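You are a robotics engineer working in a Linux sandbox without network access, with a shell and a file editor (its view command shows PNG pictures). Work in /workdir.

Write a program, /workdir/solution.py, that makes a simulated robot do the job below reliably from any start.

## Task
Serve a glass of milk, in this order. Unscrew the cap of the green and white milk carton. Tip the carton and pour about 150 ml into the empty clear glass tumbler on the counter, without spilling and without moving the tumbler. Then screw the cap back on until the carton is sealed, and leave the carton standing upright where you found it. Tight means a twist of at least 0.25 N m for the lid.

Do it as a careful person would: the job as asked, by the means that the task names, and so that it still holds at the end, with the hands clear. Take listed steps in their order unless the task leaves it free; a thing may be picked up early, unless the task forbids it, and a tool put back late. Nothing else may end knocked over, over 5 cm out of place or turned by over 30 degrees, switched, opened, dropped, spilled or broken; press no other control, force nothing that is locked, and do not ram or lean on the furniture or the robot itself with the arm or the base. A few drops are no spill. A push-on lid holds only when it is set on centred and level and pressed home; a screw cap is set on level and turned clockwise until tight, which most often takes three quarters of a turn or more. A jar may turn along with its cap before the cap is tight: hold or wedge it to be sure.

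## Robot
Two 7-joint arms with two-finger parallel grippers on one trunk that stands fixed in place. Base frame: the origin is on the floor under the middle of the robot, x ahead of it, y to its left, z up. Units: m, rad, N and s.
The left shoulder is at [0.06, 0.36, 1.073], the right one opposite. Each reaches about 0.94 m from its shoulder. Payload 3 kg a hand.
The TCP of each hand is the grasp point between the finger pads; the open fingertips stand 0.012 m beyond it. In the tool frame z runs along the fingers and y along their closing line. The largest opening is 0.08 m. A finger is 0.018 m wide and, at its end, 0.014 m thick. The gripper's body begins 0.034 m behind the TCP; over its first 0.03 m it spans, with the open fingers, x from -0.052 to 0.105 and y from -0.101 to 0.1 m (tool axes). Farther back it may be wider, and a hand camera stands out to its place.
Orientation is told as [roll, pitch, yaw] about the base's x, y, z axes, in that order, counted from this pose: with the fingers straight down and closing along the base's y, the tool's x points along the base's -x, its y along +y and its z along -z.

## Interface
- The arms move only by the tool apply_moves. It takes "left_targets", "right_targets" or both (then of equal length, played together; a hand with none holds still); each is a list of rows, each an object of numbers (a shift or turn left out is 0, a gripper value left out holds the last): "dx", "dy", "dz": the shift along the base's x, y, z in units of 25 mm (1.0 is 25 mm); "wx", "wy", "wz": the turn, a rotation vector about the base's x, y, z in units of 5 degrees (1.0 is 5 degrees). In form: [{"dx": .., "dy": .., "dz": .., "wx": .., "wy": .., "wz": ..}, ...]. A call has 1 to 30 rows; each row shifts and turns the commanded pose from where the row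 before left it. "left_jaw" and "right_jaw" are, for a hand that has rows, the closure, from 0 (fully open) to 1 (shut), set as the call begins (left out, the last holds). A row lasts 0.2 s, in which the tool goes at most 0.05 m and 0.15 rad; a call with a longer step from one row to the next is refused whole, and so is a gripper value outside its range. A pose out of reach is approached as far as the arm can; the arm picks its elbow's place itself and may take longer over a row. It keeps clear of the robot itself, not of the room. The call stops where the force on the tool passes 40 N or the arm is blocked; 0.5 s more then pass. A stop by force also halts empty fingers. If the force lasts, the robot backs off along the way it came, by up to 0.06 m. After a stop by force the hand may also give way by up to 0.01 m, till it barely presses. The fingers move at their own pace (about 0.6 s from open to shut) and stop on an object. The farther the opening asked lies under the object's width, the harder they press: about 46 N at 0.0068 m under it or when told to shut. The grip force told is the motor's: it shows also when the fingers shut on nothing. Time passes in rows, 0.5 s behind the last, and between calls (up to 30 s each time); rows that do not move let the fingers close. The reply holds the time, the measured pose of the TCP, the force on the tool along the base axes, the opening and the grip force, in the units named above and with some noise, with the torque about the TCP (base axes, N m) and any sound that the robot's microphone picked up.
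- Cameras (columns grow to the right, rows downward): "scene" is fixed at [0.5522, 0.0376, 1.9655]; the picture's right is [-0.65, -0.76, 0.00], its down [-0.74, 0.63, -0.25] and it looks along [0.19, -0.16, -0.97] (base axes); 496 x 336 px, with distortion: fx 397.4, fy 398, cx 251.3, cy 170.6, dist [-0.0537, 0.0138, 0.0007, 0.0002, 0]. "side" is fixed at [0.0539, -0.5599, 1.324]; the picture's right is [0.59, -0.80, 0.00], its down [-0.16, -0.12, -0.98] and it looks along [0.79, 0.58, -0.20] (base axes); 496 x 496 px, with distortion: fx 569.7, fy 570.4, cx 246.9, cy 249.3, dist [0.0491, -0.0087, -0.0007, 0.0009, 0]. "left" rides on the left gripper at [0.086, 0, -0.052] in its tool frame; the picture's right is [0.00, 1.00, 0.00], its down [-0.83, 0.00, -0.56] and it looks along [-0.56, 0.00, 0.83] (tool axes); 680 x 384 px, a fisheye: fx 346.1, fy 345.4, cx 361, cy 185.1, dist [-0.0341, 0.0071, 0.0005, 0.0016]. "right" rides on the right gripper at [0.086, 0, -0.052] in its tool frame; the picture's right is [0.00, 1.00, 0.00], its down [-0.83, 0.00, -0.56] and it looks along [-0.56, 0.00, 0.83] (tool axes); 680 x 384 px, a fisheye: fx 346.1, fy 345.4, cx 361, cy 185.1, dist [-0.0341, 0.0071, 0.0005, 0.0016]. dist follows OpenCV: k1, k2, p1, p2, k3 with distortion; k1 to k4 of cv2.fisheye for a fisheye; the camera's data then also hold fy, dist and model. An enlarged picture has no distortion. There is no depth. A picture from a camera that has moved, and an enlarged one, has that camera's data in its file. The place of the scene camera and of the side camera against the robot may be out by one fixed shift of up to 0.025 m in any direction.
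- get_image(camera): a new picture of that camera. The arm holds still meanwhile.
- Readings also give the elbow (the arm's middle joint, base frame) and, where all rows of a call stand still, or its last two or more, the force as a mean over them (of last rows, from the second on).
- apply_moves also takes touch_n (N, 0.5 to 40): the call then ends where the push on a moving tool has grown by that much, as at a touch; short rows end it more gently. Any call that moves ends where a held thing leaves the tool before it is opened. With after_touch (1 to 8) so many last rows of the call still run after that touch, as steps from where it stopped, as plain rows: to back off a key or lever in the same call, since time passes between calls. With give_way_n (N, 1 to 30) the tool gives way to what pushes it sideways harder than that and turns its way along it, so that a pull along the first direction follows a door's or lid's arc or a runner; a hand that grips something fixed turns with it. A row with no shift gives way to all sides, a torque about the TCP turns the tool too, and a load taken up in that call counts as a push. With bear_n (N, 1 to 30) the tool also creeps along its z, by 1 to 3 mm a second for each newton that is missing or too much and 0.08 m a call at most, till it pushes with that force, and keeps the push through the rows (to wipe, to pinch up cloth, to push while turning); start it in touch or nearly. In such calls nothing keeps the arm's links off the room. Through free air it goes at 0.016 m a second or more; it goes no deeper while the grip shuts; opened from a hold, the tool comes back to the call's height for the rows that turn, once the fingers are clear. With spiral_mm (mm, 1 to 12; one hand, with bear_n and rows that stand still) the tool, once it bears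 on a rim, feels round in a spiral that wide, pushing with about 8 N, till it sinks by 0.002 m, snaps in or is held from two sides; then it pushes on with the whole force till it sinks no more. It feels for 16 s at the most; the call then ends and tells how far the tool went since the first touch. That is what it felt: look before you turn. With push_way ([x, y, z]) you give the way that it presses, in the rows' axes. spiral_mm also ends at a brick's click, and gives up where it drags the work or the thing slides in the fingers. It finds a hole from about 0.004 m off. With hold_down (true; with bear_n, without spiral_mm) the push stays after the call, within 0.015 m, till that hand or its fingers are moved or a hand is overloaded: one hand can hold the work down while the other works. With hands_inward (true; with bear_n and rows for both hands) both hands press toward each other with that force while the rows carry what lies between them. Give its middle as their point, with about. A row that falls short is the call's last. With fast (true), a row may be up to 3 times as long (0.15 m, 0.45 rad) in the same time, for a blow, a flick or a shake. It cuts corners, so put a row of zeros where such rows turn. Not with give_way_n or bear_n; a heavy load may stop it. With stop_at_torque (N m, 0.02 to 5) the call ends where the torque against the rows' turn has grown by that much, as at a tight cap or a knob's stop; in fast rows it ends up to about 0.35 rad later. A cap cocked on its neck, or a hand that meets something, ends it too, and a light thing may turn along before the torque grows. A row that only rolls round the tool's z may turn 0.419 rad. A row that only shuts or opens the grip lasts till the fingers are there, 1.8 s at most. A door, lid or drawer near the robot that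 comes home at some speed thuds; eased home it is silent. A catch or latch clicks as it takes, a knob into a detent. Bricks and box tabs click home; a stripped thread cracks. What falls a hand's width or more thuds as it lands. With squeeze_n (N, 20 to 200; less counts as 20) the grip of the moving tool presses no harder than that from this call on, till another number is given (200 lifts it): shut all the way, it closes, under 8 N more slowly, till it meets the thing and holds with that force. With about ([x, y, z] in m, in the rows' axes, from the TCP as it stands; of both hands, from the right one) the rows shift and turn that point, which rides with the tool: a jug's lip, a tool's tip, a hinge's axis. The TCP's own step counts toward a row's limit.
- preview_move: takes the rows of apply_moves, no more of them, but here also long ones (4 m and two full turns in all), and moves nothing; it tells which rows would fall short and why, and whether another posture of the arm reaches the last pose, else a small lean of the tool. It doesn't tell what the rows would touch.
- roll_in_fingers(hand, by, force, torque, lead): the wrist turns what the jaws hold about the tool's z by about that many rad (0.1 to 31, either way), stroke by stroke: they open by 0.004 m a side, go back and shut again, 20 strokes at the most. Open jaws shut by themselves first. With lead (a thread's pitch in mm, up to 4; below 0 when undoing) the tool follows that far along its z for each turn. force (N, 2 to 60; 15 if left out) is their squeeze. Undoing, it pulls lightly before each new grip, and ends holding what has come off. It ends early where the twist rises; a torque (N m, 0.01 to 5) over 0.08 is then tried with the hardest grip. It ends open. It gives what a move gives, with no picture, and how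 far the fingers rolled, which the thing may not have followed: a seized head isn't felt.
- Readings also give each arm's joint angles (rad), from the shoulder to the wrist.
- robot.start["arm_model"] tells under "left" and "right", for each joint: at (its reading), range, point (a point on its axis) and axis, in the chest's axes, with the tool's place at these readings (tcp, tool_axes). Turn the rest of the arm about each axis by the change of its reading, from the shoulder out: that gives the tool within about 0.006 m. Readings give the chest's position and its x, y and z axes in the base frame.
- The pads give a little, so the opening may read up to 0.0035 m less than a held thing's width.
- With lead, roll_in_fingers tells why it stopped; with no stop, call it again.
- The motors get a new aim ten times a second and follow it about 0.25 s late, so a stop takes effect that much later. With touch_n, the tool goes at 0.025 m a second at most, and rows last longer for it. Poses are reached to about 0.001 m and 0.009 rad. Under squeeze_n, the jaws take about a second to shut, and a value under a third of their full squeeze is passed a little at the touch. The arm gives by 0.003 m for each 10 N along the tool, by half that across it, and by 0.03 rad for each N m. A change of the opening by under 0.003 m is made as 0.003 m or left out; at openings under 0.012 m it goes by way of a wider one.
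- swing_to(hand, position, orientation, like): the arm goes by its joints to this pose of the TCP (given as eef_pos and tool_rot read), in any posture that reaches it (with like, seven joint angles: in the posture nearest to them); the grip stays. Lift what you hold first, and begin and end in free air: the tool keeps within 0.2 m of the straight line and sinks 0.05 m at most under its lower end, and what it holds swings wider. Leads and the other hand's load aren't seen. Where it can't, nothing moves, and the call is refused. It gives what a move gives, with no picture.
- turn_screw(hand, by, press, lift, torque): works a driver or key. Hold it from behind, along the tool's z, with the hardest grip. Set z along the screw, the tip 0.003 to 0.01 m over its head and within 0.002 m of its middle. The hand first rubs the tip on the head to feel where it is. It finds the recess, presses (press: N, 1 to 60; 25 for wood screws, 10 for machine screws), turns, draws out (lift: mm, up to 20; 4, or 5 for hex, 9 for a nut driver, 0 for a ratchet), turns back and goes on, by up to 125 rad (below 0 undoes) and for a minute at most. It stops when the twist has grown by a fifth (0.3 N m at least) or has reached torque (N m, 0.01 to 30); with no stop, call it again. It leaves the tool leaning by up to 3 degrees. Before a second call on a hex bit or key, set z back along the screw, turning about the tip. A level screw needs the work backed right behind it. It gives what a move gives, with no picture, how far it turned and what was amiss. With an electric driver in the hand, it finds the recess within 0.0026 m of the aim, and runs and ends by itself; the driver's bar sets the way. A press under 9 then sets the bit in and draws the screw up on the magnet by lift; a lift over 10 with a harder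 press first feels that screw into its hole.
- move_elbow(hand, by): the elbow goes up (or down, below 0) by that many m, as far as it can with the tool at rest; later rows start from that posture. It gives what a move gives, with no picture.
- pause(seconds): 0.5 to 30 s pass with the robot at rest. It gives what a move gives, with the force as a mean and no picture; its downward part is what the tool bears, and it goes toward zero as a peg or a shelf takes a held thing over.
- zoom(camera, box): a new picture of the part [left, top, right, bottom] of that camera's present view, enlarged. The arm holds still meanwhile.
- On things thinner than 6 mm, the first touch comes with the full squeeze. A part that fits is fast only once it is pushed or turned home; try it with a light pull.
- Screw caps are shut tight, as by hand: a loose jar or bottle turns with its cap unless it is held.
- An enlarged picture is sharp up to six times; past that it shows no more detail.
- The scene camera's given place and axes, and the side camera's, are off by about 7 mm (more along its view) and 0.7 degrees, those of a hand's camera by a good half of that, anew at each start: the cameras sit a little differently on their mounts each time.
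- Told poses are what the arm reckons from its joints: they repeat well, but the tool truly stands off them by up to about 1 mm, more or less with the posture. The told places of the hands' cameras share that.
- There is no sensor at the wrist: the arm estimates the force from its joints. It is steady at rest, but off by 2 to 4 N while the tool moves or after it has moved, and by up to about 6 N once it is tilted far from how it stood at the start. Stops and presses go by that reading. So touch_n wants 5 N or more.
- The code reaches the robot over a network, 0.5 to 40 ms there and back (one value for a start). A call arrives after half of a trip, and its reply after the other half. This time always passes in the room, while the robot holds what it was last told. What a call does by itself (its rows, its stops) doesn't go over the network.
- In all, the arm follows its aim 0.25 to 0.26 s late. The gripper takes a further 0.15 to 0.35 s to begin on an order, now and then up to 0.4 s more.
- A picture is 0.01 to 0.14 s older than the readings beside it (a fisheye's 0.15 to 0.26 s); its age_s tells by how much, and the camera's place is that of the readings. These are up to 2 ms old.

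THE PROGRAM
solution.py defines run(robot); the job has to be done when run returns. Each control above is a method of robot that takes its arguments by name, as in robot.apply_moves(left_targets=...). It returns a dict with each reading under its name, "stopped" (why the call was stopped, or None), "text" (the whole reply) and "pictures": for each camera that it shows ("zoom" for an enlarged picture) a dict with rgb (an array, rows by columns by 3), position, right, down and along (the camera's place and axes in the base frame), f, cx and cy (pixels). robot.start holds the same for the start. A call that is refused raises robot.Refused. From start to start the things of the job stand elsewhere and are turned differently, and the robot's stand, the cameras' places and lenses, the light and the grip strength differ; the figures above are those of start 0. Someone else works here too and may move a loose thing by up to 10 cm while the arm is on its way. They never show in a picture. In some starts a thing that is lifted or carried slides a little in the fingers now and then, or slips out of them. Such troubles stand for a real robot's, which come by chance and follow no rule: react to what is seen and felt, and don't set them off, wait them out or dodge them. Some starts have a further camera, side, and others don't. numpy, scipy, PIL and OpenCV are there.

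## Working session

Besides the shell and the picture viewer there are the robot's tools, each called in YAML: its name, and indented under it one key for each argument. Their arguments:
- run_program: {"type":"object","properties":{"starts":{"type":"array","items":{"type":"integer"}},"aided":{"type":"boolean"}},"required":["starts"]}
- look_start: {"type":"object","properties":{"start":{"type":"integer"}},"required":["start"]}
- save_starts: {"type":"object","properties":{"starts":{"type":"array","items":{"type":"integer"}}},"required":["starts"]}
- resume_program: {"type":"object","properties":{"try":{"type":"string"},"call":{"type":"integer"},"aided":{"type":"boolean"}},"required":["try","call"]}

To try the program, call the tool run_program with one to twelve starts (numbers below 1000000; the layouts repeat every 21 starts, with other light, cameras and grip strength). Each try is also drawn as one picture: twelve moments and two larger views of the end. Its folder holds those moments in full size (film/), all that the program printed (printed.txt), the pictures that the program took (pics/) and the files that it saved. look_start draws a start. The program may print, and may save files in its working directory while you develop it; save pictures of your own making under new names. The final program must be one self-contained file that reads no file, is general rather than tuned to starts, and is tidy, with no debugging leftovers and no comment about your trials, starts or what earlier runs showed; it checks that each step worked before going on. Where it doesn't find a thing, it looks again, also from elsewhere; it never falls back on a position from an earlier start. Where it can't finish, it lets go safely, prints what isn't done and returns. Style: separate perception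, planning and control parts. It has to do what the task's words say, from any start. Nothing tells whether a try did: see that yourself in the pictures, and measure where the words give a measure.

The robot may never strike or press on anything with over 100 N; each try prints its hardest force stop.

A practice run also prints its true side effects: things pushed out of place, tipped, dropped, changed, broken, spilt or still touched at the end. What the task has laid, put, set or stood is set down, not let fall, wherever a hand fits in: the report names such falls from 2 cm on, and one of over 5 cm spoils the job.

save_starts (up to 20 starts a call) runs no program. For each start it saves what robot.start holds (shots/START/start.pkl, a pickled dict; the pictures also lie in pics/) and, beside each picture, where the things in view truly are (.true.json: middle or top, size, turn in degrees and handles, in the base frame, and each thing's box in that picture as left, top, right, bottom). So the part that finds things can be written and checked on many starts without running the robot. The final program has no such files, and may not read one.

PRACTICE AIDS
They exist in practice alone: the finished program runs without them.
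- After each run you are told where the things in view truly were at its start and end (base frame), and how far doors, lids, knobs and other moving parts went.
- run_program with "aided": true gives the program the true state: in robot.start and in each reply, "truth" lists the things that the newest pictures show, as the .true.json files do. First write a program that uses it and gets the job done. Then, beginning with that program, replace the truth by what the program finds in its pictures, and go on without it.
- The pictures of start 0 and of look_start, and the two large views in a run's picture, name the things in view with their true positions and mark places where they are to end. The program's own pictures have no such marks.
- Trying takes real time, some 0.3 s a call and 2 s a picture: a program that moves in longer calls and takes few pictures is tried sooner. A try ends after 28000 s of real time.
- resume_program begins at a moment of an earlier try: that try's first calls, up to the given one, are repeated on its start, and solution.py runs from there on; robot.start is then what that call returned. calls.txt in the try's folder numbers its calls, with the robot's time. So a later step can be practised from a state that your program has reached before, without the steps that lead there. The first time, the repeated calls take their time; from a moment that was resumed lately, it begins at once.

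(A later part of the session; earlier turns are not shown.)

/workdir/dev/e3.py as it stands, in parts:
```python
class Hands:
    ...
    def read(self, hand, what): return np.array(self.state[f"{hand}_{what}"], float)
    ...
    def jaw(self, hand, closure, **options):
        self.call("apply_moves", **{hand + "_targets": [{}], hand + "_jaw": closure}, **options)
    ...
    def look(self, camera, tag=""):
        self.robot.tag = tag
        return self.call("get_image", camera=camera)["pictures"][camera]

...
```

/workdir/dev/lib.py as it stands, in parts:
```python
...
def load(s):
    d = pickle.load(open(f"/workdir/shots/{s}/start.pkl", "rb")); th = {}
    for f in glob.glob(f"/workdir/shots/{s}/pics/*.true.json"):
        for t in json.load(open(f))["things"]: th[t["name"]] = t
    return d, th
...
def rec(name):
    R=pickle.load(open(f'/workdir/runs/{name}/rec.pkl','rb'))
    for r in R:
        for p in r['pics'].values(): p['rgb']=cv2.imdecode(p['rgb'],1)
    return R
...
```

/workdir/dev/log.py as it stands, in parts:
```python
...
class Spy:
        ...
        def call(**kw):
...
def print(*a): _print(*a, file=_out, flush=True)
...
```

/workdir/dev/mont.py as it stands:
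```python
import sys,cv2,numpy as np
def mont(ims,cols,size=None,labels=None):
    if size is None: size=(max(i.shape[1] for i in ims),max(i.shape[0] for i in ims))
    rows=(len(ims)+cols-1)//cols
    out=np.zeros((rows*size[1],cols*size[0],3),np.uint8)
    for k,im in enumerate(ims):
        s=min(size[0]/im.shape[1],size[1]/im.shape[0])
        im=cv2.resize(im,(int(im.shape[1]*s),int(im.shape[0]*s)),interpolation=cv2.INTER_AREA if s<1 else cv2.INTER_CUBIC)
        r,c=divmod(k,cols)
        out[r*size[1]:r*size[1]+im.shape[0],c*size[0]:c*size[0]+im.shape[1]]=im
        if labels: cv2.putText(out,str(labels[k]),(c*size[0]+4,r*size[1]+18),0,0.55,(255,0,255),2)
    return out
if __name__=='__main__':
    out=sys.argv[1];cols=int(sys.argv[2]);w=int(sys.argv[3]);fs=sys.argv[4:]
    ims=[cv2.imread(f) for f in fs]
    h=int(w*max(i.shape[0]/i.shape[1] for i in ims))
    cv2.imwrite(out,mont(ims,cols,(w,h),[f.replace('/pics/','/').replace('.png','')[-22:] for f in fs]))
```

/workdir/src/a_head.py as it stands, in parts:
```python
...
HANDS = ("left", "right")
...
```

```bash
cd /workdir && for s in 3 4 6 7 12 17 19 21; do echo == $s; grep -E "^(plan|gripped|off|beside|back|seat|borne|rolled|over|down|end|\[|pouring|miss|CART)|STOP|heard" runs/007_start$s/log.txt | grep -v "^\['" | sed -e 's/glass.*//' | cut -c1-170; done
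```

```text
== 3
plan left 0.526046771466718 51.00000000000001 0.75
gripped: t=46.4 F [-0.4  2.9 -6.9] w 0.0662 carton [0.843 0.102 1.017] -129.0 0 lid [0.843 0.102 1.131] 0 
#44 t=95.6 roll_in_fingers STOP: it has come off its thread and is still held
off: t=95.6 F [-1.1  2.1 -0.3] w 0.0262 carton [ 0.583 -0.016  1.037] -129.0 0 lid [ 0.583 -0.016  1.159] 0 
pouring 20.0 0.3370629373479849
beside: t=122.8 F [ -1.2   3.4 -13.5] w 0.0662 carton [ 0.821 -0.071  1.036] -160.0 0 lid [ 0.802 -0.28   1.06 ] 35 
back: t=152.4 F [-1.2 -0.2 -0.3] w 0.0259 carton [ 0.582 -0.017  1.036] -129.0 0 lid [ 0.582 -0.017  1.194] 1 
back: t=152.4 F [ -1.3   2.9 -16.6] w 0.0662 carton [ 0.582 -0.017  1.036] -129.0 0 lid [ 0.582 -0.017  1.194] 1 
seat: t=162.6 F [ 0.  -0.1 -0.3] w 0.0259 carton [ 0.582 -0.017  1.036] -129.0 0 lid [ 0.582 -0.016  1.162] 0 
borne: t=164.3 F [-0.3  1.   4.9] w 0.0259 carton [ 0.582 -0.017  1.035] -129.0 0 lid [ 0.583 -0.016  1.157] 0 
[ 0.0001 -0.0004 -0.0026]
#83 t=194.3 roll_in_fingers STOP: the twist at the wrist rose to the torque asked for
rolled: t=194.3 F [-0.2  1.6  0.2] w 0.041 carton [ 0.583 -0.017  1.036] -129.0 0 lid [ 0.583 -0.017  1.151] 0 
over: t=213.1 F [ -0.9   4.6 -17.4] w 0.0662 carton [0.843 0.102 1.036] -129.0 0 lid [0.843 0.102 1.15 ] 0 
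#96 t=215.3 apply_moves STOP: stopped in row 8 (left hand): the force on the tool changed by as much as was asked; the commanded pose now lies on the row's line, as far a
down: t=215.3 F [  0.3   4.6 -10.9] w 0.0662 carton [0.843 0.102 1.017] -129.0 0 lid [0.843 0.102 1.131] 0 
[-0.0002 -0.0002  0.0001]
end: t=222.3 F [ 0.5  4.2 -7.9] w 0.08 carton [0.843 0.102 1.016] -129.0 0 lid [0.843 0.102 1.131] 0 
== 4
plan right 4.099547165182795 -9.0 0.6499999999999999
gripped: t=47.1 F [0.5 4.  1.8] w 0.0654 carton [ 0.823 -0.092  1.016] 81.0 0 lid [ 0.823 -0.092  1.131] 0 
#44 t=95.3 roll_in_fingers STOP: it has come off its thread and is still held
off: t=95.3 F [ 0.2  0.  -0.7] w 0.0264 carton [ 0.586 -0.06   1.037] 81.0 0 lid [ 0.586 -0.062  1.159] 1 
pouring -10.0 0.5035776418431818
beside: t=117.4 F [ 2.4  3.6 -7.6] w 0.0654 carton [ 0.674 -0.112  1.036] 80.0 0 lid [0.669 0.112 1.06 ] 34 
back: t=145.0 F [-1.2  0.5  0.2] w 0.026 carton [ 0.585 -0.061  1.035] 81.0 0 lid [ 0.586 -0.063  1.195] 1 
back: t=145.0 F [ 1.4  2.8 -5.8] w 0.0654 carton [ 0.585 -0.061  1.035] 81.0 0 lid [ 0.586 -0.063  1.195] 1 
seat: t=151.9 F [ 0.4 -0.8  1. ] w 0.026 carton [ 0.585 -0.061  1.035] 81.0 0 lid [ 0.585 -0.061  1.163] 0 
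borne: t=153.6 F [ 0.1 -0.1  2.8] w 0.026 carton [ 0.585 -0.061  1.035] 81.0 0 lid [ 0.586 -0.061  1.157] 0 
[ 0.0003  0.0007 -0.0023]
#81 t=189.0 roll_in_fingers STOP: the twist at the wrist rose to the torque asked for
rolled: t=189.0 F [-0.5  1.2  0.9] w 0.0412 carton [ 0.584 -0.061  1.035] 81.0 1 lid [ 0.585 -0.061  1.15 ] 1 
over: t=208.4 F [ 1.3  4.  -7.9] w 0.0654 carton [ 0.823 -0.091  1.036] 81.0 1 lid [ 0.824 -0.092  1.151] 1 
#94 t=210.8 apply_moves STOP: stopped in row 9 (right hand): the force on the tool changed by as much as was asked; the commanded pose now lies on the row's line, as far 
down: t=210.8 F [ 2.5  3.2 -2.7] w 0.0654 carton [ 0.822 -0.091  1.017] 81.0 1 lid [ 0.823 -0.092  1.131] 1 
[-0.0004  0.0001  0.0008]
end: t=217.7 F [1.3 2.6 0.1] w 0.08 carton [ 0.821 -0.091  1.016] 81.0 0 lid [ 0.821 -0.091  1.131] 0 
== 6
plan left 4.874029826120886 9.0 0.75
gripped: t=47.4 F [-5.5  1.8 -2.2] w 0.0666 carton [0.928 0.106 1.016] -171.0 0 lid [0.928 0.106 1.131] 0 
#44 t=97.5 roll_in_fingers STOP: it has come off its thread and is still held
off: t=97.5 F [-1.8  0.6 -1.6] w 0.0262 carton [ 0.585 -0.02   1.036] -171.0 0 lid [ 0.585 -0.021  1.159] 0 
pouring 10.0 2.1144444472301016
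beside: t=124.9 F [ -5.3   1.9 -10.6] w 0.0666 carton [ 0.901 -0.024  1.036] -170.0 0 lid [ 0.799 -0.261  1.081] 35 
back: t=155.4 F [ 0.9  0.4 -1.1] w 0.0258 carton [ 0.586 -0.02   1.036] -171.0 0 lid [ 0.585 -0.021  1.195] 0 
back: t=155.4 F [ -4.6   1.3 -11.4] w 0.0666 carton [ 0.586 -0.02   1.036] -171.0 0 lid [ 0.585 -0.021  1.195] 0 
seat: t=165.6 F [-2.4 -0.1 -0.7] w 0.0258 carton [ 0.586 -0.02   1.036] -171.0 0 lid [ 0.585 -0.021  1.162] 1 
borne: t=167.4 F [-0.3  2.5  4.8] w 0.0258 carton [ 0.586 -0.02   1.034] -171.0 0 lid [ 0.585 -0.02   1.152] 0 
[-0.0003  0.0004 -0.0075]
#83 t=185.0 roll_in_fingers STOP: the twist at the wrist rose to the torque asked for
rolled: t=185.0 F [-0.8  1.3  0.1] w 0.0411 carton [ 0.586 -0.02   1.036] -171.0 1 lid [ 0.585 -0.02   1.15 ] 1 
over: t=205.5 F [ -5.5   1.  -12. ] w 0.0666 carton [0.929 0.106 1.035] -171.0 1 lid [0.928 0.106 1.15 ] 1 
#96 t=207.7 apply_moves STOP: stopped in row 8 (left hand): the force on the tool changed by as much as was asked; the commanded pose now lies on the row's line, as far a
down: t=207.7 F [-3.7  2.  -6.5] w 0.0666 carton [0.929 0.105 1.017] -171.0 0 lid [0.928 0.105 1.131] 0 
[ 0.0001 -0.0002  0.001 ]
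end: t=215.5 F [-5.3  1.9 -2.6] w 0.0796 carton [0.929 0.106 1.016] -171.0 0 lid [0.929 0.106 1.131] 0 
== 7
plan right 1.6181963724401631 -21.000000000000004 0.7
gripped: t=46.8 F [ 2.9  0.9 -1. ] w 0.0667 carton [0.819 0.094 1.016] 69.0 0 lid [0.819 0.094 1.131] 0 
#44 t=93.9 roll_in_fingers STOP: it has come off its thread and is still held
off: t=93.9 F [ 0.9 -0.8 -1.3] w 0.0262 carton [ 0.585 -0.063  1.037] 70.0 0 lid [ 0.586 -0.064  1.159] 1 
pouring -40.0 1.1843092983048336
beside: t=119.7 F [ 3.4  0.7 -8.8] w 0.0667 carton [ 0.748 -0.274  1.036] 50.0 0 lid [ 0.777 -0.016  1.08 ] 35 
back: t=152.5 F [2.4 0.3 0. ] w 0.0262 carton [ 0.585 -0.062  1.037] 69.0 1 lid [ 0.585 -0.063  1.194] 1 
back: t=152.5 F [ 2.   1.2 -8.5] w 0.0667 carton [ 0.585 -0.062  1.037] 69.0 1 lid [ 0.585 -0.063  1.194] 1 
seat: t=159.5 F [ 0.1  0.5 -0.1] w 0.0262 carton [ 0.585 -0.062  1.036] 69.0 1 lid [ 0.586 -0.064  1.162] 1 
borne: t=161.3 F [-0.1  1.3  0.4] w 0.0262 carton [ 0.586 -0.063  1.036] 69.0 0 lid [ 0.586 -0.063  1.154] 0 
[ 0.0001  0.0002 -0.0053]
#81 t=178.4 roll_in_fingers STOP: the twist at the wrist rose to the torque asked for
rolled: t=178.4 F [ 0.9 -0.6  1. ] w 0.0413 carton [ 0.586 -0.062  1.036] 69.0 0 lid [ 0.585 -0.062  1.151] 0 
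over: t=201.7 F [ 2.4  0.4 -9.7] w 0.0667 carton [0.821 0.093 1.036] 69.0 0 lid [0.82  0.094 1.151] 0 
#94 t=204.2 apply_moves STOP: stopped in row 9 (right hand): the force on the tool changed by as much as was asked; the commanded pose now lies on the row's line, as far 
down: t=204.2 F [ 2.8  0.5 -5.6] w 0.0667 carton [0.82  0.093 1.017] 69.0 0 lid [0.819 0.093 1.131] 0 
[-0.0002 -0.0004  0.0001]
end: t=211.1 F [ 2.   0.7 -0.5] w 0.0797 carton [0.82  0.093 1.016] 69.0 0 lid [0.82  0.093 1.131] 0 
== 12
plan left 7.053673139689683 44.0 0.7
gripped: t=47.9 F [ 0.5 -2.6  2. ] w 0.0659 carton [0.855 0.026 1.016] -46.0 0 lid [0.855 0.026 1.131] 0 
#44 t=98.4 roll_in_fingers STOP: it has come off its thread and is still held
off: t=98.4 F [-0.9  2.1  0.5] w 0.0262 carton [ 0.584 -0.017  1.036] -46.0 0 lid [ 0.585 -0.017  1.158] 0 
pouring 29.999999999999996 0.9930786596305233
beside: t=124.4 F [-2.1 -1.4 -6.1] w 0.0659 carton [ 0.784 -0.054  1.035] -60.0 0 lid [ 0.756 -0.308  1.082] 35 
back: t=152.5 F [-0.2  1.6 -1.2] w 0.0259 carton [ 0.583 -0.018  1.036] -46.0 0 lid [ 0.587 -0.017  1.194] 0 
back: t=152.5 F [-1.4 -1.1 -5.3] w 0.0659 carton [ 0.583 -0.018  1.036] -46.0 0 lid [ 0.587 -0.017  1.194] 0 
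seat: t=162.7 F [-2.7  2.1  0. ] w 0.0259 carton [ 0.583 -0.018  1.036] -46.0 0 lid [ 0.585 -0.017  1.162] 0 
borne: t=164.5 F [-1.6  1.3  4.2] w 0.0259 carton [ 0.583 -0.017  1.035] -46.0 0 lid [ 0.584 -0.017  1.152] 0 
[-0.0007 -0.0002 -0.0059]
#83 t=190.3 roll_in_fingers STOP: the twist at the wrist rose to the torque asked for
rolled: t=190.3 F [-1.4  0.5 -0.6] w 0.041 carton [ 0.583 -0.017  1.036] -46.0 0 lid [ 0.584 -0.017  1.15 ] 0 
over: t=210.0 F [-0.9 -0.7 -5.9] w 0.0659 carton [0.855 0.026 1.036] -46.0 0 lid [0.856 0.026 1.151] 0 
#96 t=212.4 apply_moves STOP: stopped in row 9 (left hand): the force on the tool changed by as much as was asked; the commanded pose now lies on the row's line, as far a
down: t=212.4 F [-1.7  0.2 -1.6] w 0.0659 carton [0.854 0.025 1.017] -46.0 0 lid [0.855 0.025 1.131] 0 
[-0.0002 -0.0004  0.0006]
end: t=220.4 F [-0.7 -1.2  3.1] w 0.08 carton [0.854 0.025 1.016] -46.0 0 lid [0.854 0.025 1.131] 0 
== 17
plan left 2.4308258141158685 -7.999999999999998 0.6499999999999999
gripped: t=48.7 F [-3.3 -3.4 -1.5] w 0.0663 carton [ 0.779 -0.017  1.016] -98.0 0 lid [ 0.779 -0.017  1.131] 0 
#44 t=96.1 roll_in_fingers STOP: it has come off its thread and is still held
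off: t=96.1 F [ 0.2  0.9 -1.2] w 0.0262 carton [ 0.585 -0.101  1.036] -98.0 3 lid [ 0.59  -0.102  1.159] 1 
pouring 0.0 1.9785130393530768
beside: t=122.7 F [-3.8 -3.6 -8.4] w 0.0663 carton [ 0.805 -0.188  1.035] -90.0 4 lid [ 0.725 -0.383  1.058] 35 
back: t=152.1 F [-0.9  1.9  0.2] w 0.0257 carton [ 0.583 -0.101  1.035] -98.0 5 lid [ 0.591 -0.101  1.194] 0 
back: t=152.1 F [-3.  -5.5 -8.3] w 0.0663 carton [ 0.583 -0.101  1.035] -98.0 5 lid [ 0.591 -0.101  1.194] 0 
seat: t=161.7 F [ 0.5 -0.2  1.2] w 0.0257 carton [ 0.583 -0.101  1.035] -98.0 5 lid [ 0.59  -0.102  1.163] 0 
borne: t=163.5 F [-0.3  0.4  2.6] w 0.0257 carton [ 0.583 -0.1    1.035] -98.0 5 lid [ 0.59  -0.102  1.156] 0 
[-0.0004  0.0001 -0.0035]
#83 t=193.2 roll_in_fingers STOP: the twist at the wrist rose to the torque asked for
rolled: t=193.2 F [0.  1.  0.1] w 0.041 carton [ 0.584 -0.101  1.035] -98.0 2 lid [ 0.587 -0.101  1.149] 2 
over: t=211.1 F [-2.7 -5.7 -8.9] w 0.0663 carton [ 0.778 -0.017  1.034] -98.0 1 lid [ 0.78  -0.018  1.149] 1 
#96 t=213.2 apply_moves STOP: stopped in row 8 (left hand): the force on the tool changed by as much as was asked; the commanded pose now lies on the row's line, as far a
down: t=213.2 F [-3.  -4.4 -5.9] w 0.0663 carton [ 0.778 -0.017  1.017] -98.0 1 lid [ 0.781 -0.017  1.131] 1 
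[-0.0002  0.0003  0.0025]
end: t=220.6 F [-3.8 -3.3 -0.6] w 0.0801 carton [ 0.776 -0.016  1.016] -98.0 0 lid [ 0.776 -0.016  1.131] 0 
== 19
plan right 0.7027875066733009 -33.00000000000001 0.7
gripped: t=47.2 F [-4.3 -2.9  4.3] w 0.0666 carton [0.796 0.08  1.017] 147.0 0 lid [0.797 0.08  1.131] 0 
#44 t=96.0 roll_in_fingers STOP: it has come off its thread and is still held
off: t=96.0 F [ 0.2 -1.2 -1.2] w 0.0263 carton [ 0.584 -0.063  1.036] 147.0 0 lid [ 0.585 -0.063  1.158] 0 
pouring -40.0 0.2734965803883045
beside: t=118.8 F [-2.1 -2.8 -3.9] w 0.0663 carton [ 0.691 -0.138  1.036] 140.0 0 lid [0.732 0.065 1.061] 35 
back: t=147.6 F [0.6 0.5 1.2] w 0.026 carton [ 0.584 -0.062  1.035] 147.0 2 lid [ 0.584 -0.064  1.193] 0 
back: t=147.6 F [-1.3 -2.  -4.6] w 0.0663 carton [ 0.584 -0.062  1.035] 147.0 2 lid [ 0.584 -0.064  1.193] 0 
seat: t=154.1 F [ 0.8 -1.5  1.2] w 0.026 carton [ 0.584 -0.062  1.035] 147.0 2 lid [ 0.585 -0.064  1.161] 0 
borne: t=155.9 F [ 1.1 -1.2  4.4] w 0.026 carton [ 0.584 -0.062  1.034] 147.0 2 lid [ 0.585 -0.064  1.155] 0 
[ 0.0004  0.0001 -0.0023]
#81 t=184.8 roll_in_fingers STOP: the twist at the wrist rose to the torque asked for
rolled: t=184.8 F [ 1.1  0.5 -0.9] w 0.0413 carton [ 0.585 -0.063  1.035] 147.0 1 lid [ 0.587 -0.064  1.149] 1 
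over: t=205.1 F [-3.1 -1.8 -4.6] w 0.0663 carton [0.796 0.08  1.035] 147.0 1 lid [0.799 0.078 1.149] 1 
#94 t=207.5 apply_moves STOP: stopped in row 9 (right hand): the force on the tool changed by as much as was asked; the commanded pose now lies on the row's line, as far 
down: t=207.5 F [-1.4 -1.  -1.4] w 0.0663 carton [0.796 0.08  1.017] 147.0 1 lid [0.797 0.079 1.131] 1 
[-0.0006  0.0002  0.0019]
end: t=214.5 F [-2.  -1.9  2.1] w 0.0801 carton [0.794 0.08  1.016] 147.0 0 lid [0.794 0.08  1.131] 0 
== 21
plan right 2.3784296722993634 -10.000000000000002 0.75
gripped: t=48.8 F [ 1.3 -1.3  0.5] w 0.0665 carton [0.795 0.083 1.016] -10.0 0 lid [0.795 0.083 1.131] 0 
#44 t=96.8 roll_in_fingers STOP: it has come off its thread and is still held
off: t=96.8 F [ 0.4 -0.4  0. ] w 0.0262 carton [ 0.585 -0.06   1.037] -10.0 0 lid [ 0.585 -0.06   1.159] 0 
pouring -50.0 2.209531747202054
beside: t=123.9 F [ 1.1 -2.9 -6.8] w 0.0665 carton [ 0.735 -0.337  1.037] -50.0 0 lid [ 0.779 -0.09   1.082] 35 
back: t=156.8 F [ 1.7 -1.   0. ] w 0.0262 carton [ 0.585 -0.06   1.037] -10.0 0 lid [ 0.586 -0.06   1.195] 0 
back: t=156.8 F [ 2.8 -0.9 -5.9] w 0.0665 carton [ 0.585 -0.06   1.037] -10.0 0 lid [ 0.586 -0.06   1.195] 0 
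seat: t=163.4 F [-1.1 -2.3  1.9] w 0.0262 carton [ 0.585 -0.06   1.037] -10.0 0 lid [ 0.585 -0.061  1.162] 1 
borne: t=165.1 F [ 1.5 -0.7  0.8] w 0.0262 carton [ 0.585 -0.06   1.037] -10.0 0 lid [ 0.585 -0.061  1.156] 1 
[-0.0006 -0.0003 -0.0039]
#81 t=183.2 roll_in_fingers STOP: the twist at the wrist rose to the torque asked for
rolled: t=183.2 F [-0.5 -1.9  0.1] w 0.0414 carton [ 0.585 -0.06   1.037] -10.0 0 lid [ 0.585 -0.06   1.151] 0 
over: t=206.5 F [ 1.5 -2.  -5.5] w 0.0665 carton [0.796 0.083 1.036] -10.0 0 lid [0.796 0.083 1.151] 0 
#94 t=208.9 apply_moves STOP: stopped in row 8 (right hand): the force on the tool changed by as much as was asked; the commanded pose now lies on the row's line, as far 
down: t=208.9 F [ 3.1 -1.3 -3.1] w 0.0665 carton [0.795 0.084 1.017] -10.0 0 lid [0.795 0.084 1.131] 0 
[-0.0006  0.0009 -0.0003]
end: t=215.9 F [ 1.4 -2.5  0. ] w 0.0794 carton [0.795 0.084 1.016] -10.0 0 lid [0.795 0.084 1.131] 0 
```

View /workdir/runs/007_start9/film.png

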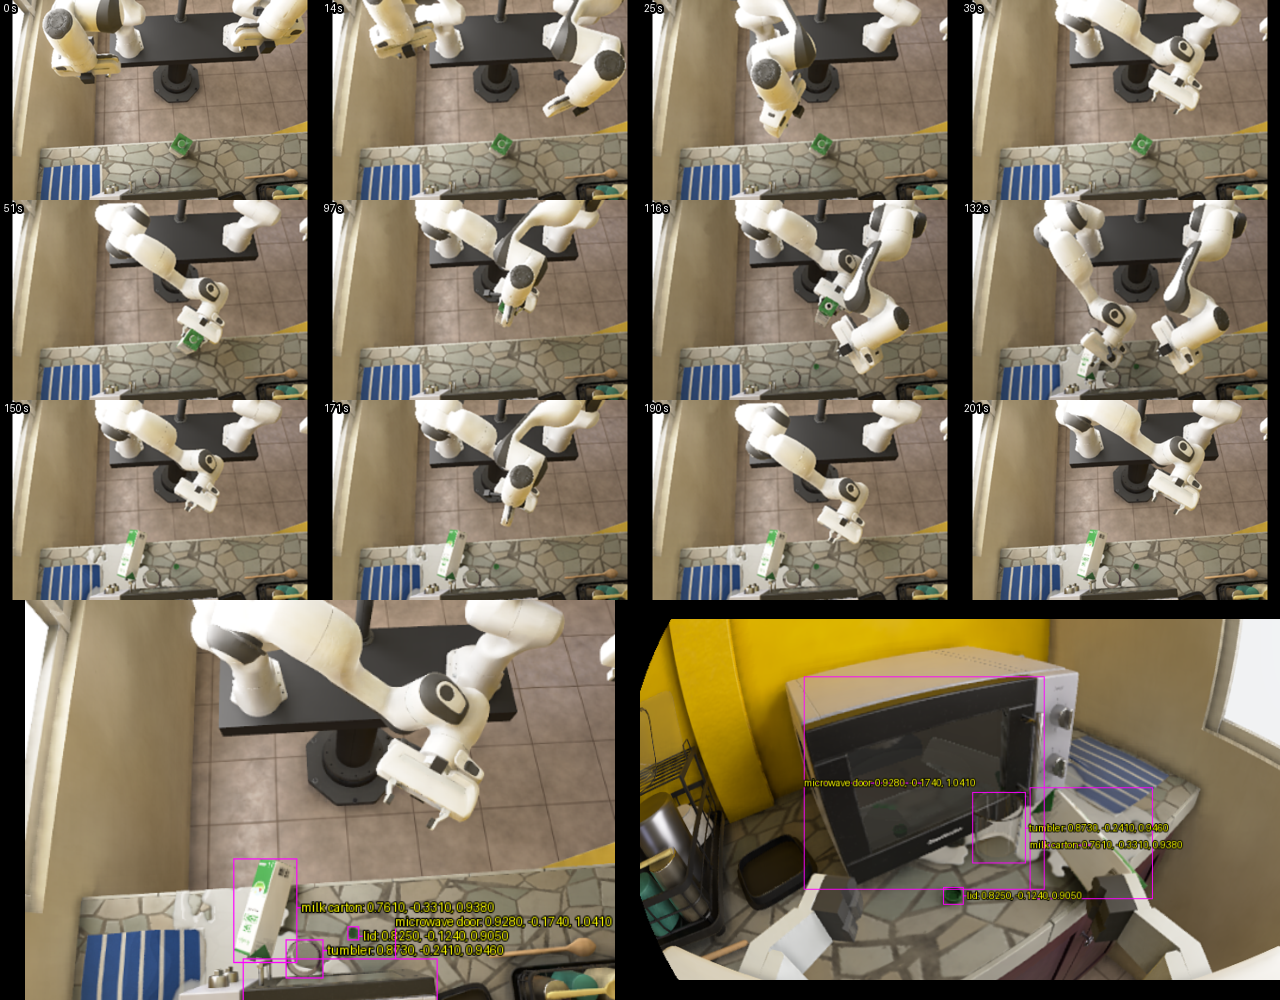

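```bash
cd /workdir/dev && cat > t7.py <<'E'
from lib import *
def show(name,a,b):
    R=pickle.load(open(f'/workdir/runs/{name}/rec.pkl','rb'))
    for r in R[a:b]:
        p=r['rep']
        if r['name']=='get_image':
            print('   ',r['n'],[(t['name'],t['centre'],t['yaw'],t['tilt']) for t in p.get('truth',[]) if t['name'] in('lid','milk carton')]); continue
        print(r['n'],r['name'],p['clock'],{k:(len(v) if isinstance(v,list) else v) for k,v in r['kw'].items()},p['stopped'])
        for h in HANDS:
            if h+'_eef_pos' in p: print('      ',h,p[h+'_eef_pos'],p[h+'_tool_rot'],'F',p[h+'_contact_force'],'M',p[h+'_moment'],p[h+'_width'],p[h+'_finger_force'])
show(sys.argv[1],int(sys.argv[2]),int(sys.argv[3]))
E
python3 t7.py 007_start14 78 87; python3 t7.py 007_start9 31 38;  python3 t7.py 007_start9 51 56; python3 t7.py 007_start6 79 85
```

```text
    78 [('milk carton', [0.584, 0.062, 1.035], -59.0, 1), ('lid', [0.583, 0.062, 1.195], -51.0, 1)]
79 apply_moves 164.0 {'right_targets': 7} None
       left [0.5792, 0.0597, 1.06] [0.852, 1.565, -1.751] F [-0.5, 2.5, -5.0] M [-0.09, 0.13, -0.2] 0.0665 47.7
       right [0.584, 0.0625, 1.1699] [0.002, -0.003, -2.272] F [-0.3, 0.3, -1.9] M [-0.06, 0.05, 0.0] 0.026 46.7
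    80 [('milk carton', [0.584, 0.062, 1.035], -59.0, 1), ('lid', [0.584, 0.063, 1.163], -51.0, 1)]
81 apply_moves 165.3 {'right_targets': 6, 'bear_n': 5} stopped in row 5 (left hand): the force on the tool passed its limit at 40 N (the readings are from after the stop); the commanded pose is now the measured one
       left [0.5789, 0.0598, 1.0609] [1.211, 1.568, -1.389] F [-1.9, 3.3, -2.4] M [-0.09, 0.05, -0.22] 0.0665 47.6
       right [0.584, 0.0625, 1.1599] [0.007, -0.006, -2.274] F [1.4, 0.4, -5.1] M [-0.29, -0.06, -0.02] 0.026 46.6
    82 [('milk carton', [0.584, 0.062, 1.035], -59.0, 0), ('lid', [0.584, 0.063, 1.153], -51.0, 0)]
83 roll_in_fingers 204.3 {'hand': 'right', 'by': 9.0, 'force': 25, 'lead': 3, 'torque': 0.45} the grip shut on nothing
       left [0.5791, 0.0601, 1.0601] [0.634, 1.564, -1.968] F [-0.7, 3.0, -4.6] M [-0.23, 0.11, -0.3] 0.0613 43.3
       right [0.5825, 0.0619, 1.1586] [-0.009, 0.012, 1.023] F [0.9, 0.1, -2.9] M [-0.05, 0.1, -0.03] 0.0191 47.0
    84 [('milk carton', [0.584, 0.062, 1.035], -59.0, 1), ('lid', [0.532, 0.077, 1.08], 16.0, 27)]
85 roll_in_fingers 231.3 {'hand': 'right', 'by': 9.0, 'force': 25, 'lead': 3, 'torque': 0.45} the twist at the wrist rose to the torque asked for
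       left [0.5792, 0.0601, 1.0598] [1.272, 1.564, -1.33] F [-0.9, 1.9, -5.8] M [-0.21, 0.14, -0.22] 0.0611 41.6
       right [0.582, 0.0616, 1.1588] [-0.007, 0.002, 0.201] F [-2.3, -0.1, -1.8] M [-0.03, -0.34, 0.07] 0.031 0.1
    86 [('milk carton', [0.584, 0.062, 1.034], -60.0, 1), ('lid', [0.536, 0.078, 1.078], 16.0, 36)]
    31 [('milk carton', [0.743, -0.109, 1.035], -36.0, 1), ('lid', [0.744, -0.108, 1.15], -36.0, 1)]
32 apply_moves 50.8 {'right_targets': 6} None
       left [0.4206, 0.4198, 1.3191] [-0.005, -0.007, -0.302] F [-2.1, -0.5, 2.6] M [0.09, -0.13, -0.03] 0.0801 0.0
       right [0.7194, -0.0571, 1.0624] [2.571, 1.564, -1.203] F [-2.2, 1.6, 4.7] M [0.31, 0.22, -0.24] 0.0677 47.9
    33 [('milk carton', [0.728, -0.067, 1.018], -39.0, 3), ('lid', [0.728, -0.06, 1.132], -39.0, 3)]
34 apply_moves 53.6 {'right_targets': 11} None
       left [0.4209, 0.4198, 1.319] [-0.005, -0.007, -0.302] F [-1.3, -2.1, 1.9] M [0.24, -0.07, -0.02] 0.0801 0.0
       right [0.5793, -0.0554, 1.056] [-0.476, 1.559, 2.04] F [-1.5, 5.2, 0.3] M [0.54, 0.35, -0.37] 0.0666 43.9
    35 [('milk carton', [0.591, -0.064, 1.01], -37.0, 4), ('lid', [0.584, -0.06, 1.125], -37.0, 4)]
36 apply_moves 54.7 {'right_targets': 3} None
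       left [0.4207, 0.4198, 1.3191] [-0.005, -0.007, -0.302] F [-2.0, -1.0, 1.8] M [0.14, -0.13, 0.01] 0.0801 0.1
       right [0.5799, -0.0593, 1.06] [-2.85, 1.571, -0.333] F [-1.7, 7.5, 1.7] M [0.64, 0.51, -0.62] 0.0666 44.7
    37 [('milk carton', [0.592, -0.068, 1.015], -37.0, 5), ('lid', [0.584, -0.063, 1.129], -37.0, 5)]
51 apply_moves 109.9 {'left_targets': 20} None
       left [0.4202, 0.4207, 1.3202] [-0.003, -0.005, -0.307] F [-1.7, -0.1, -0.2] M [0.07, -0.28, -0.07] 0.0258 48.0
       right [0.5802, -0.0594, 1.0592] [-1.156, 1.565, 1.361] F [-2.5, 8.7, -0.1] M [0.5, 0.31, -0.55] 0.0665 43.2
52 apply_moves 114.8 {'left_targets': 22} None
       left [0.7721, -0.0227, 1.2083] [-0.002, -0.608, -1.125] F [-2.4, -2.1, 1.5] M [0.27, -0.22, -0.03] 0.0258 48.2
       right [0.5802, -0.0596, 1.0593] [-1.192, 1.566, 1.325] F [-2.6, 6.8, 1.7] M [0.57, 0.36, -0.44] 0.0665 43.1
    53 [('milk carton', [0.591, -0.067, 1.013], -36.0, 2), ('lid', [0.775, -0.027, 1.202], 117.0, 35)]
54 apply_moves 116.1 {'left_targets': 7} stopped in row 4 (left hand): the held thing left the tool; the commanded pose is now the measured one
       left [0.7807, -0.0429, 1.1594] [0.002, -0.607, -1.136] F [-2.3, -0.4, 1.8] M [0.19, -0.19, -0.18] 0.0 33.1
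       right [0.5801, -0.0593, 1.0593] [-1.15, 1.565, 1.367] F [-2.1, 8.0, 1.2] M [0.55, 0.34, -0.56] 0.0665 43.1
    55 [('milk carton', [0.591, -0.067, 1.013], -36.0, 2), ('lid', [0.825, -0.124, 0.905], -55.0, 180)]
79 apply_moves 165.6 {'right_targets': 7} None
       left [0.5803, -0.0203, 1.0597] [2.574, 1.566, -0.408] F [-4.4, 1.2, -11.1] M [-0.35, 0.08, -0.36] 0.0666 47.0
       right [0.5857, -0.0209, 1.1698] [0.002, -0.004, -2.384] F [-2.4, -0.1, -0.7] M [0.13, -0.19, 0.13] 0.0258 46.6
    80 [('milk carton', [0.586, -0.02, 1.036], -171.0, 0), ('lid', [0.585, -0.021, 1.162], -161.0, 1)]
81 apply_moves 167.4 {'right_targets': 6, 'bear_n': 5} None
       left [0.5803, -0.0205, 1.0582] [2.897, 1.566, -0.085] F [-4.3, -0.4, -16.4] M [-0.22, 0.18, -0.21] 0.0666 46.7
       right [0.5857, -0.0206, 1.1593] [-0.002, 0.0, -2.384] F [-0.3, 2.5, 4.8] M [0.16, 0.09, 0.13] 0.0258 46.5
    82 [('milk carton', [0.586, -0.02, 1.034], -171.0, 0), ('lid', [0.585, -0.02, 1.152], -161.0, 0)]
83 roll_in_fingers 185.0 {'hand': 'right', 'by': 9.0, 'force': 25, 'lead': 3, 'torque': 0.45} the twist at the wrist rose to the torque asked for
       left [0.5804, -0.0203, 1.0597] [2.571, 1.566, -0.412] F [-5.8, 1.7, -10.7] M [-0.22, 0.14, -0.18] 0.0666 46.4
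       right [0.5851, -0.0207, 1.1575] [0.009, -0.003, 0.047] F [-0.8, 1.3, 0.1] M [0.06, -0.06, 0.07] 0.0411 0.1
    84 [('milk carton', [0.586, -0.02, 1.036], -171.0, 1), ('lid', [0.585, -0.02, 1.15], -72.0, 1)]
```

```bash
cd /workdir && grep -H "fingers rolled: [0-9]" runs/007_*/log.txt | grep -v "\['" ; cat > dev/x1.py <<'E'
def run(robot):
    H = Hands(robot); T = robot.truth
    B = "right" if abs(H.read("right", "tool_rot")[1]) < 0.5 else "left"; A = HANDS[B == "left"]
    def say(tag, look=False):
        if look: H.look(B)
        print(f"{tag} t={H.state['clock']} B", H.read(B, "eef_pos"), round(np.degrees(H.read(B, "tool_rot")[2]),1), H.read(B, "contact_force"), H.read(B, "moment"), H.read(B,"width"), "| A", H.read(A, "eef_pos"), H.read(A, "contact_force"), H.read(A, "moment"), (T["lid"]["centre"], T["lid"]["yaw"], T["lid"]["tilt"], T["milk carton"]["centre"]) if look else "")
    def step(**row): return H.call("apply_moves", **{B + "_targets": [row]})
    H.call("pause", seconds=0.5); say("start", True)
    f0 = H.read(B, "contact_force")[2]
    for k in range(26):
        step(dz=-0.0005 / 0.025); say(f"down {k}", k % 4 == 3)
        if H.read(B, "contact_force")[2] - f0 > 12: break
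    say("pressed", True)
    print(H.read(B, "joint angles"))
    for stroke in range(3):
        for k in range(13):
            step(wz=-2.0, dz=-0.003 / 36 / 0.025); say(f"turn {stroke} {k}", k % 4 == 0)
            if abs(H.read(B, "moment")[2]) > 0.6: say("tight", True); return
        H.jaw(B, 0.55); H.call("apply_moves", **{B + "_targets": [dict(wz=26/8)] * 8}); H.jaw(B, 1.0); say("regrip", True)
E
sed -n '1,/^def survey_poses/p' dev/e3.py | head -n -1 > dev/hands.py; cat src/[a-c]_*.py dev/hands.py dev/x1.py dev/log.py > solution.py
```

```text
runs/007_start0/log.txt:#81 roll_in_fingers text: fingers rolled: 5.236
runs/007_start0/log.txt:#83 roll_in_fingers text: fingers rolled: 0.0
runs/007_start0/log.txt:#85 roll_in_fingers text: fingers rolled: 0.0
runs/007_start12/log.txt:#83 roll_in_fingers text: fingers rolled: 4.224
runs/007_start14/log.txt:#83 roll_in_fingers text: fingers rolled: 6.475
runs/007_start14/log.txt:#85 roll_in_fingers text: fingers rolled: 3.962
runs/007_start17/log.txt:#83 roll_in_fingers text: fingers rolled: 5.864
runs/007_start19/log.txt:#81 roll_in_fingers text: fingers rolled: 6.178
runs/007_start21/log.txt:#81 roll_in_fingers text: fingers rolled: 4.241
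runs/007_start3/log.txt:#83 roll_in_fingers text: fingers rolled: 6.213
runs/007_start4/log.txt:#81 roll_in_fingers text: fingers rolled: 5.306
runs/007_start5/log.txt:#81 roll_in_fingers text: fingers rolled: 8.378
runs/007_start5/log.txt:#83 roll_in_fingers text: fingers rolled: 0.0
runs/007_start5/log.txt:#85 roll_in_fingers text: fingers rolled: 0.0
runs/007_start6/log.txt:#83 roll_in_fingers text: fingers rolled: 4.224
runs/007_start7/log.txt:#81 roll_in_fingers text: fingers rolled: 4.241
runs/007_start9/log.txt:#81 roll_in_fingers text: fingers rolled: 0.0
runs/007_start9/log.txt:#83 roll_in_fingers text: fingers rolled: 0.0
runs/007_start9/log.txt:#85 roll_in_fingers text: fingers rolled: 0.0
```

resume_program:
  try: "007_start14"
  call: 80
  aided: true

```text
start 14: the program ran to its end; ended at 213 s after 81 calls; force stops 0; side effects: milk carton is still touched; milk carton/cap is still touched; picture: runs/008_start14/film.png
truly, at the start (base frame, m): milk carton middle [0.91, 0.067, 1.016], turned -59.0 degrees; tumbler middle [0.873, -0.103, 0.946], turned 155.0 degrees; lid middle [0.91, 0.067, 1.131], turned -59.0 degrees
truly, at the end (base frame, m): milk carton middle [0.583, 0.061, 1.036], turned -60.0 degrees; tumbler middle [0.873, -0.103, 0.946], turned 155.0 degrees; lid middle [0.584, 0.062, 1.15], turned 36.0 degrees
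truly, parts that move: microwave power dial turns from 0 (shut) to 180 (open) degrees: 180 at the start, 180 to 180 on the way, 180 at the end; microwave door turns from 0 (shut) to 100 (open) degrees: 0 at the start, 0 to 0 on the way, 0 at the end; microwave timer dial turns from 0 (shut) to 300 (open) degrees: 0 at the start, 0 to 0 on the way, 0 at the end; microwave turntable turns from 0 (shut) to 90 (open) degrees: 0 at the start, 0 to 0 on the way, 0 at the end
#end
```

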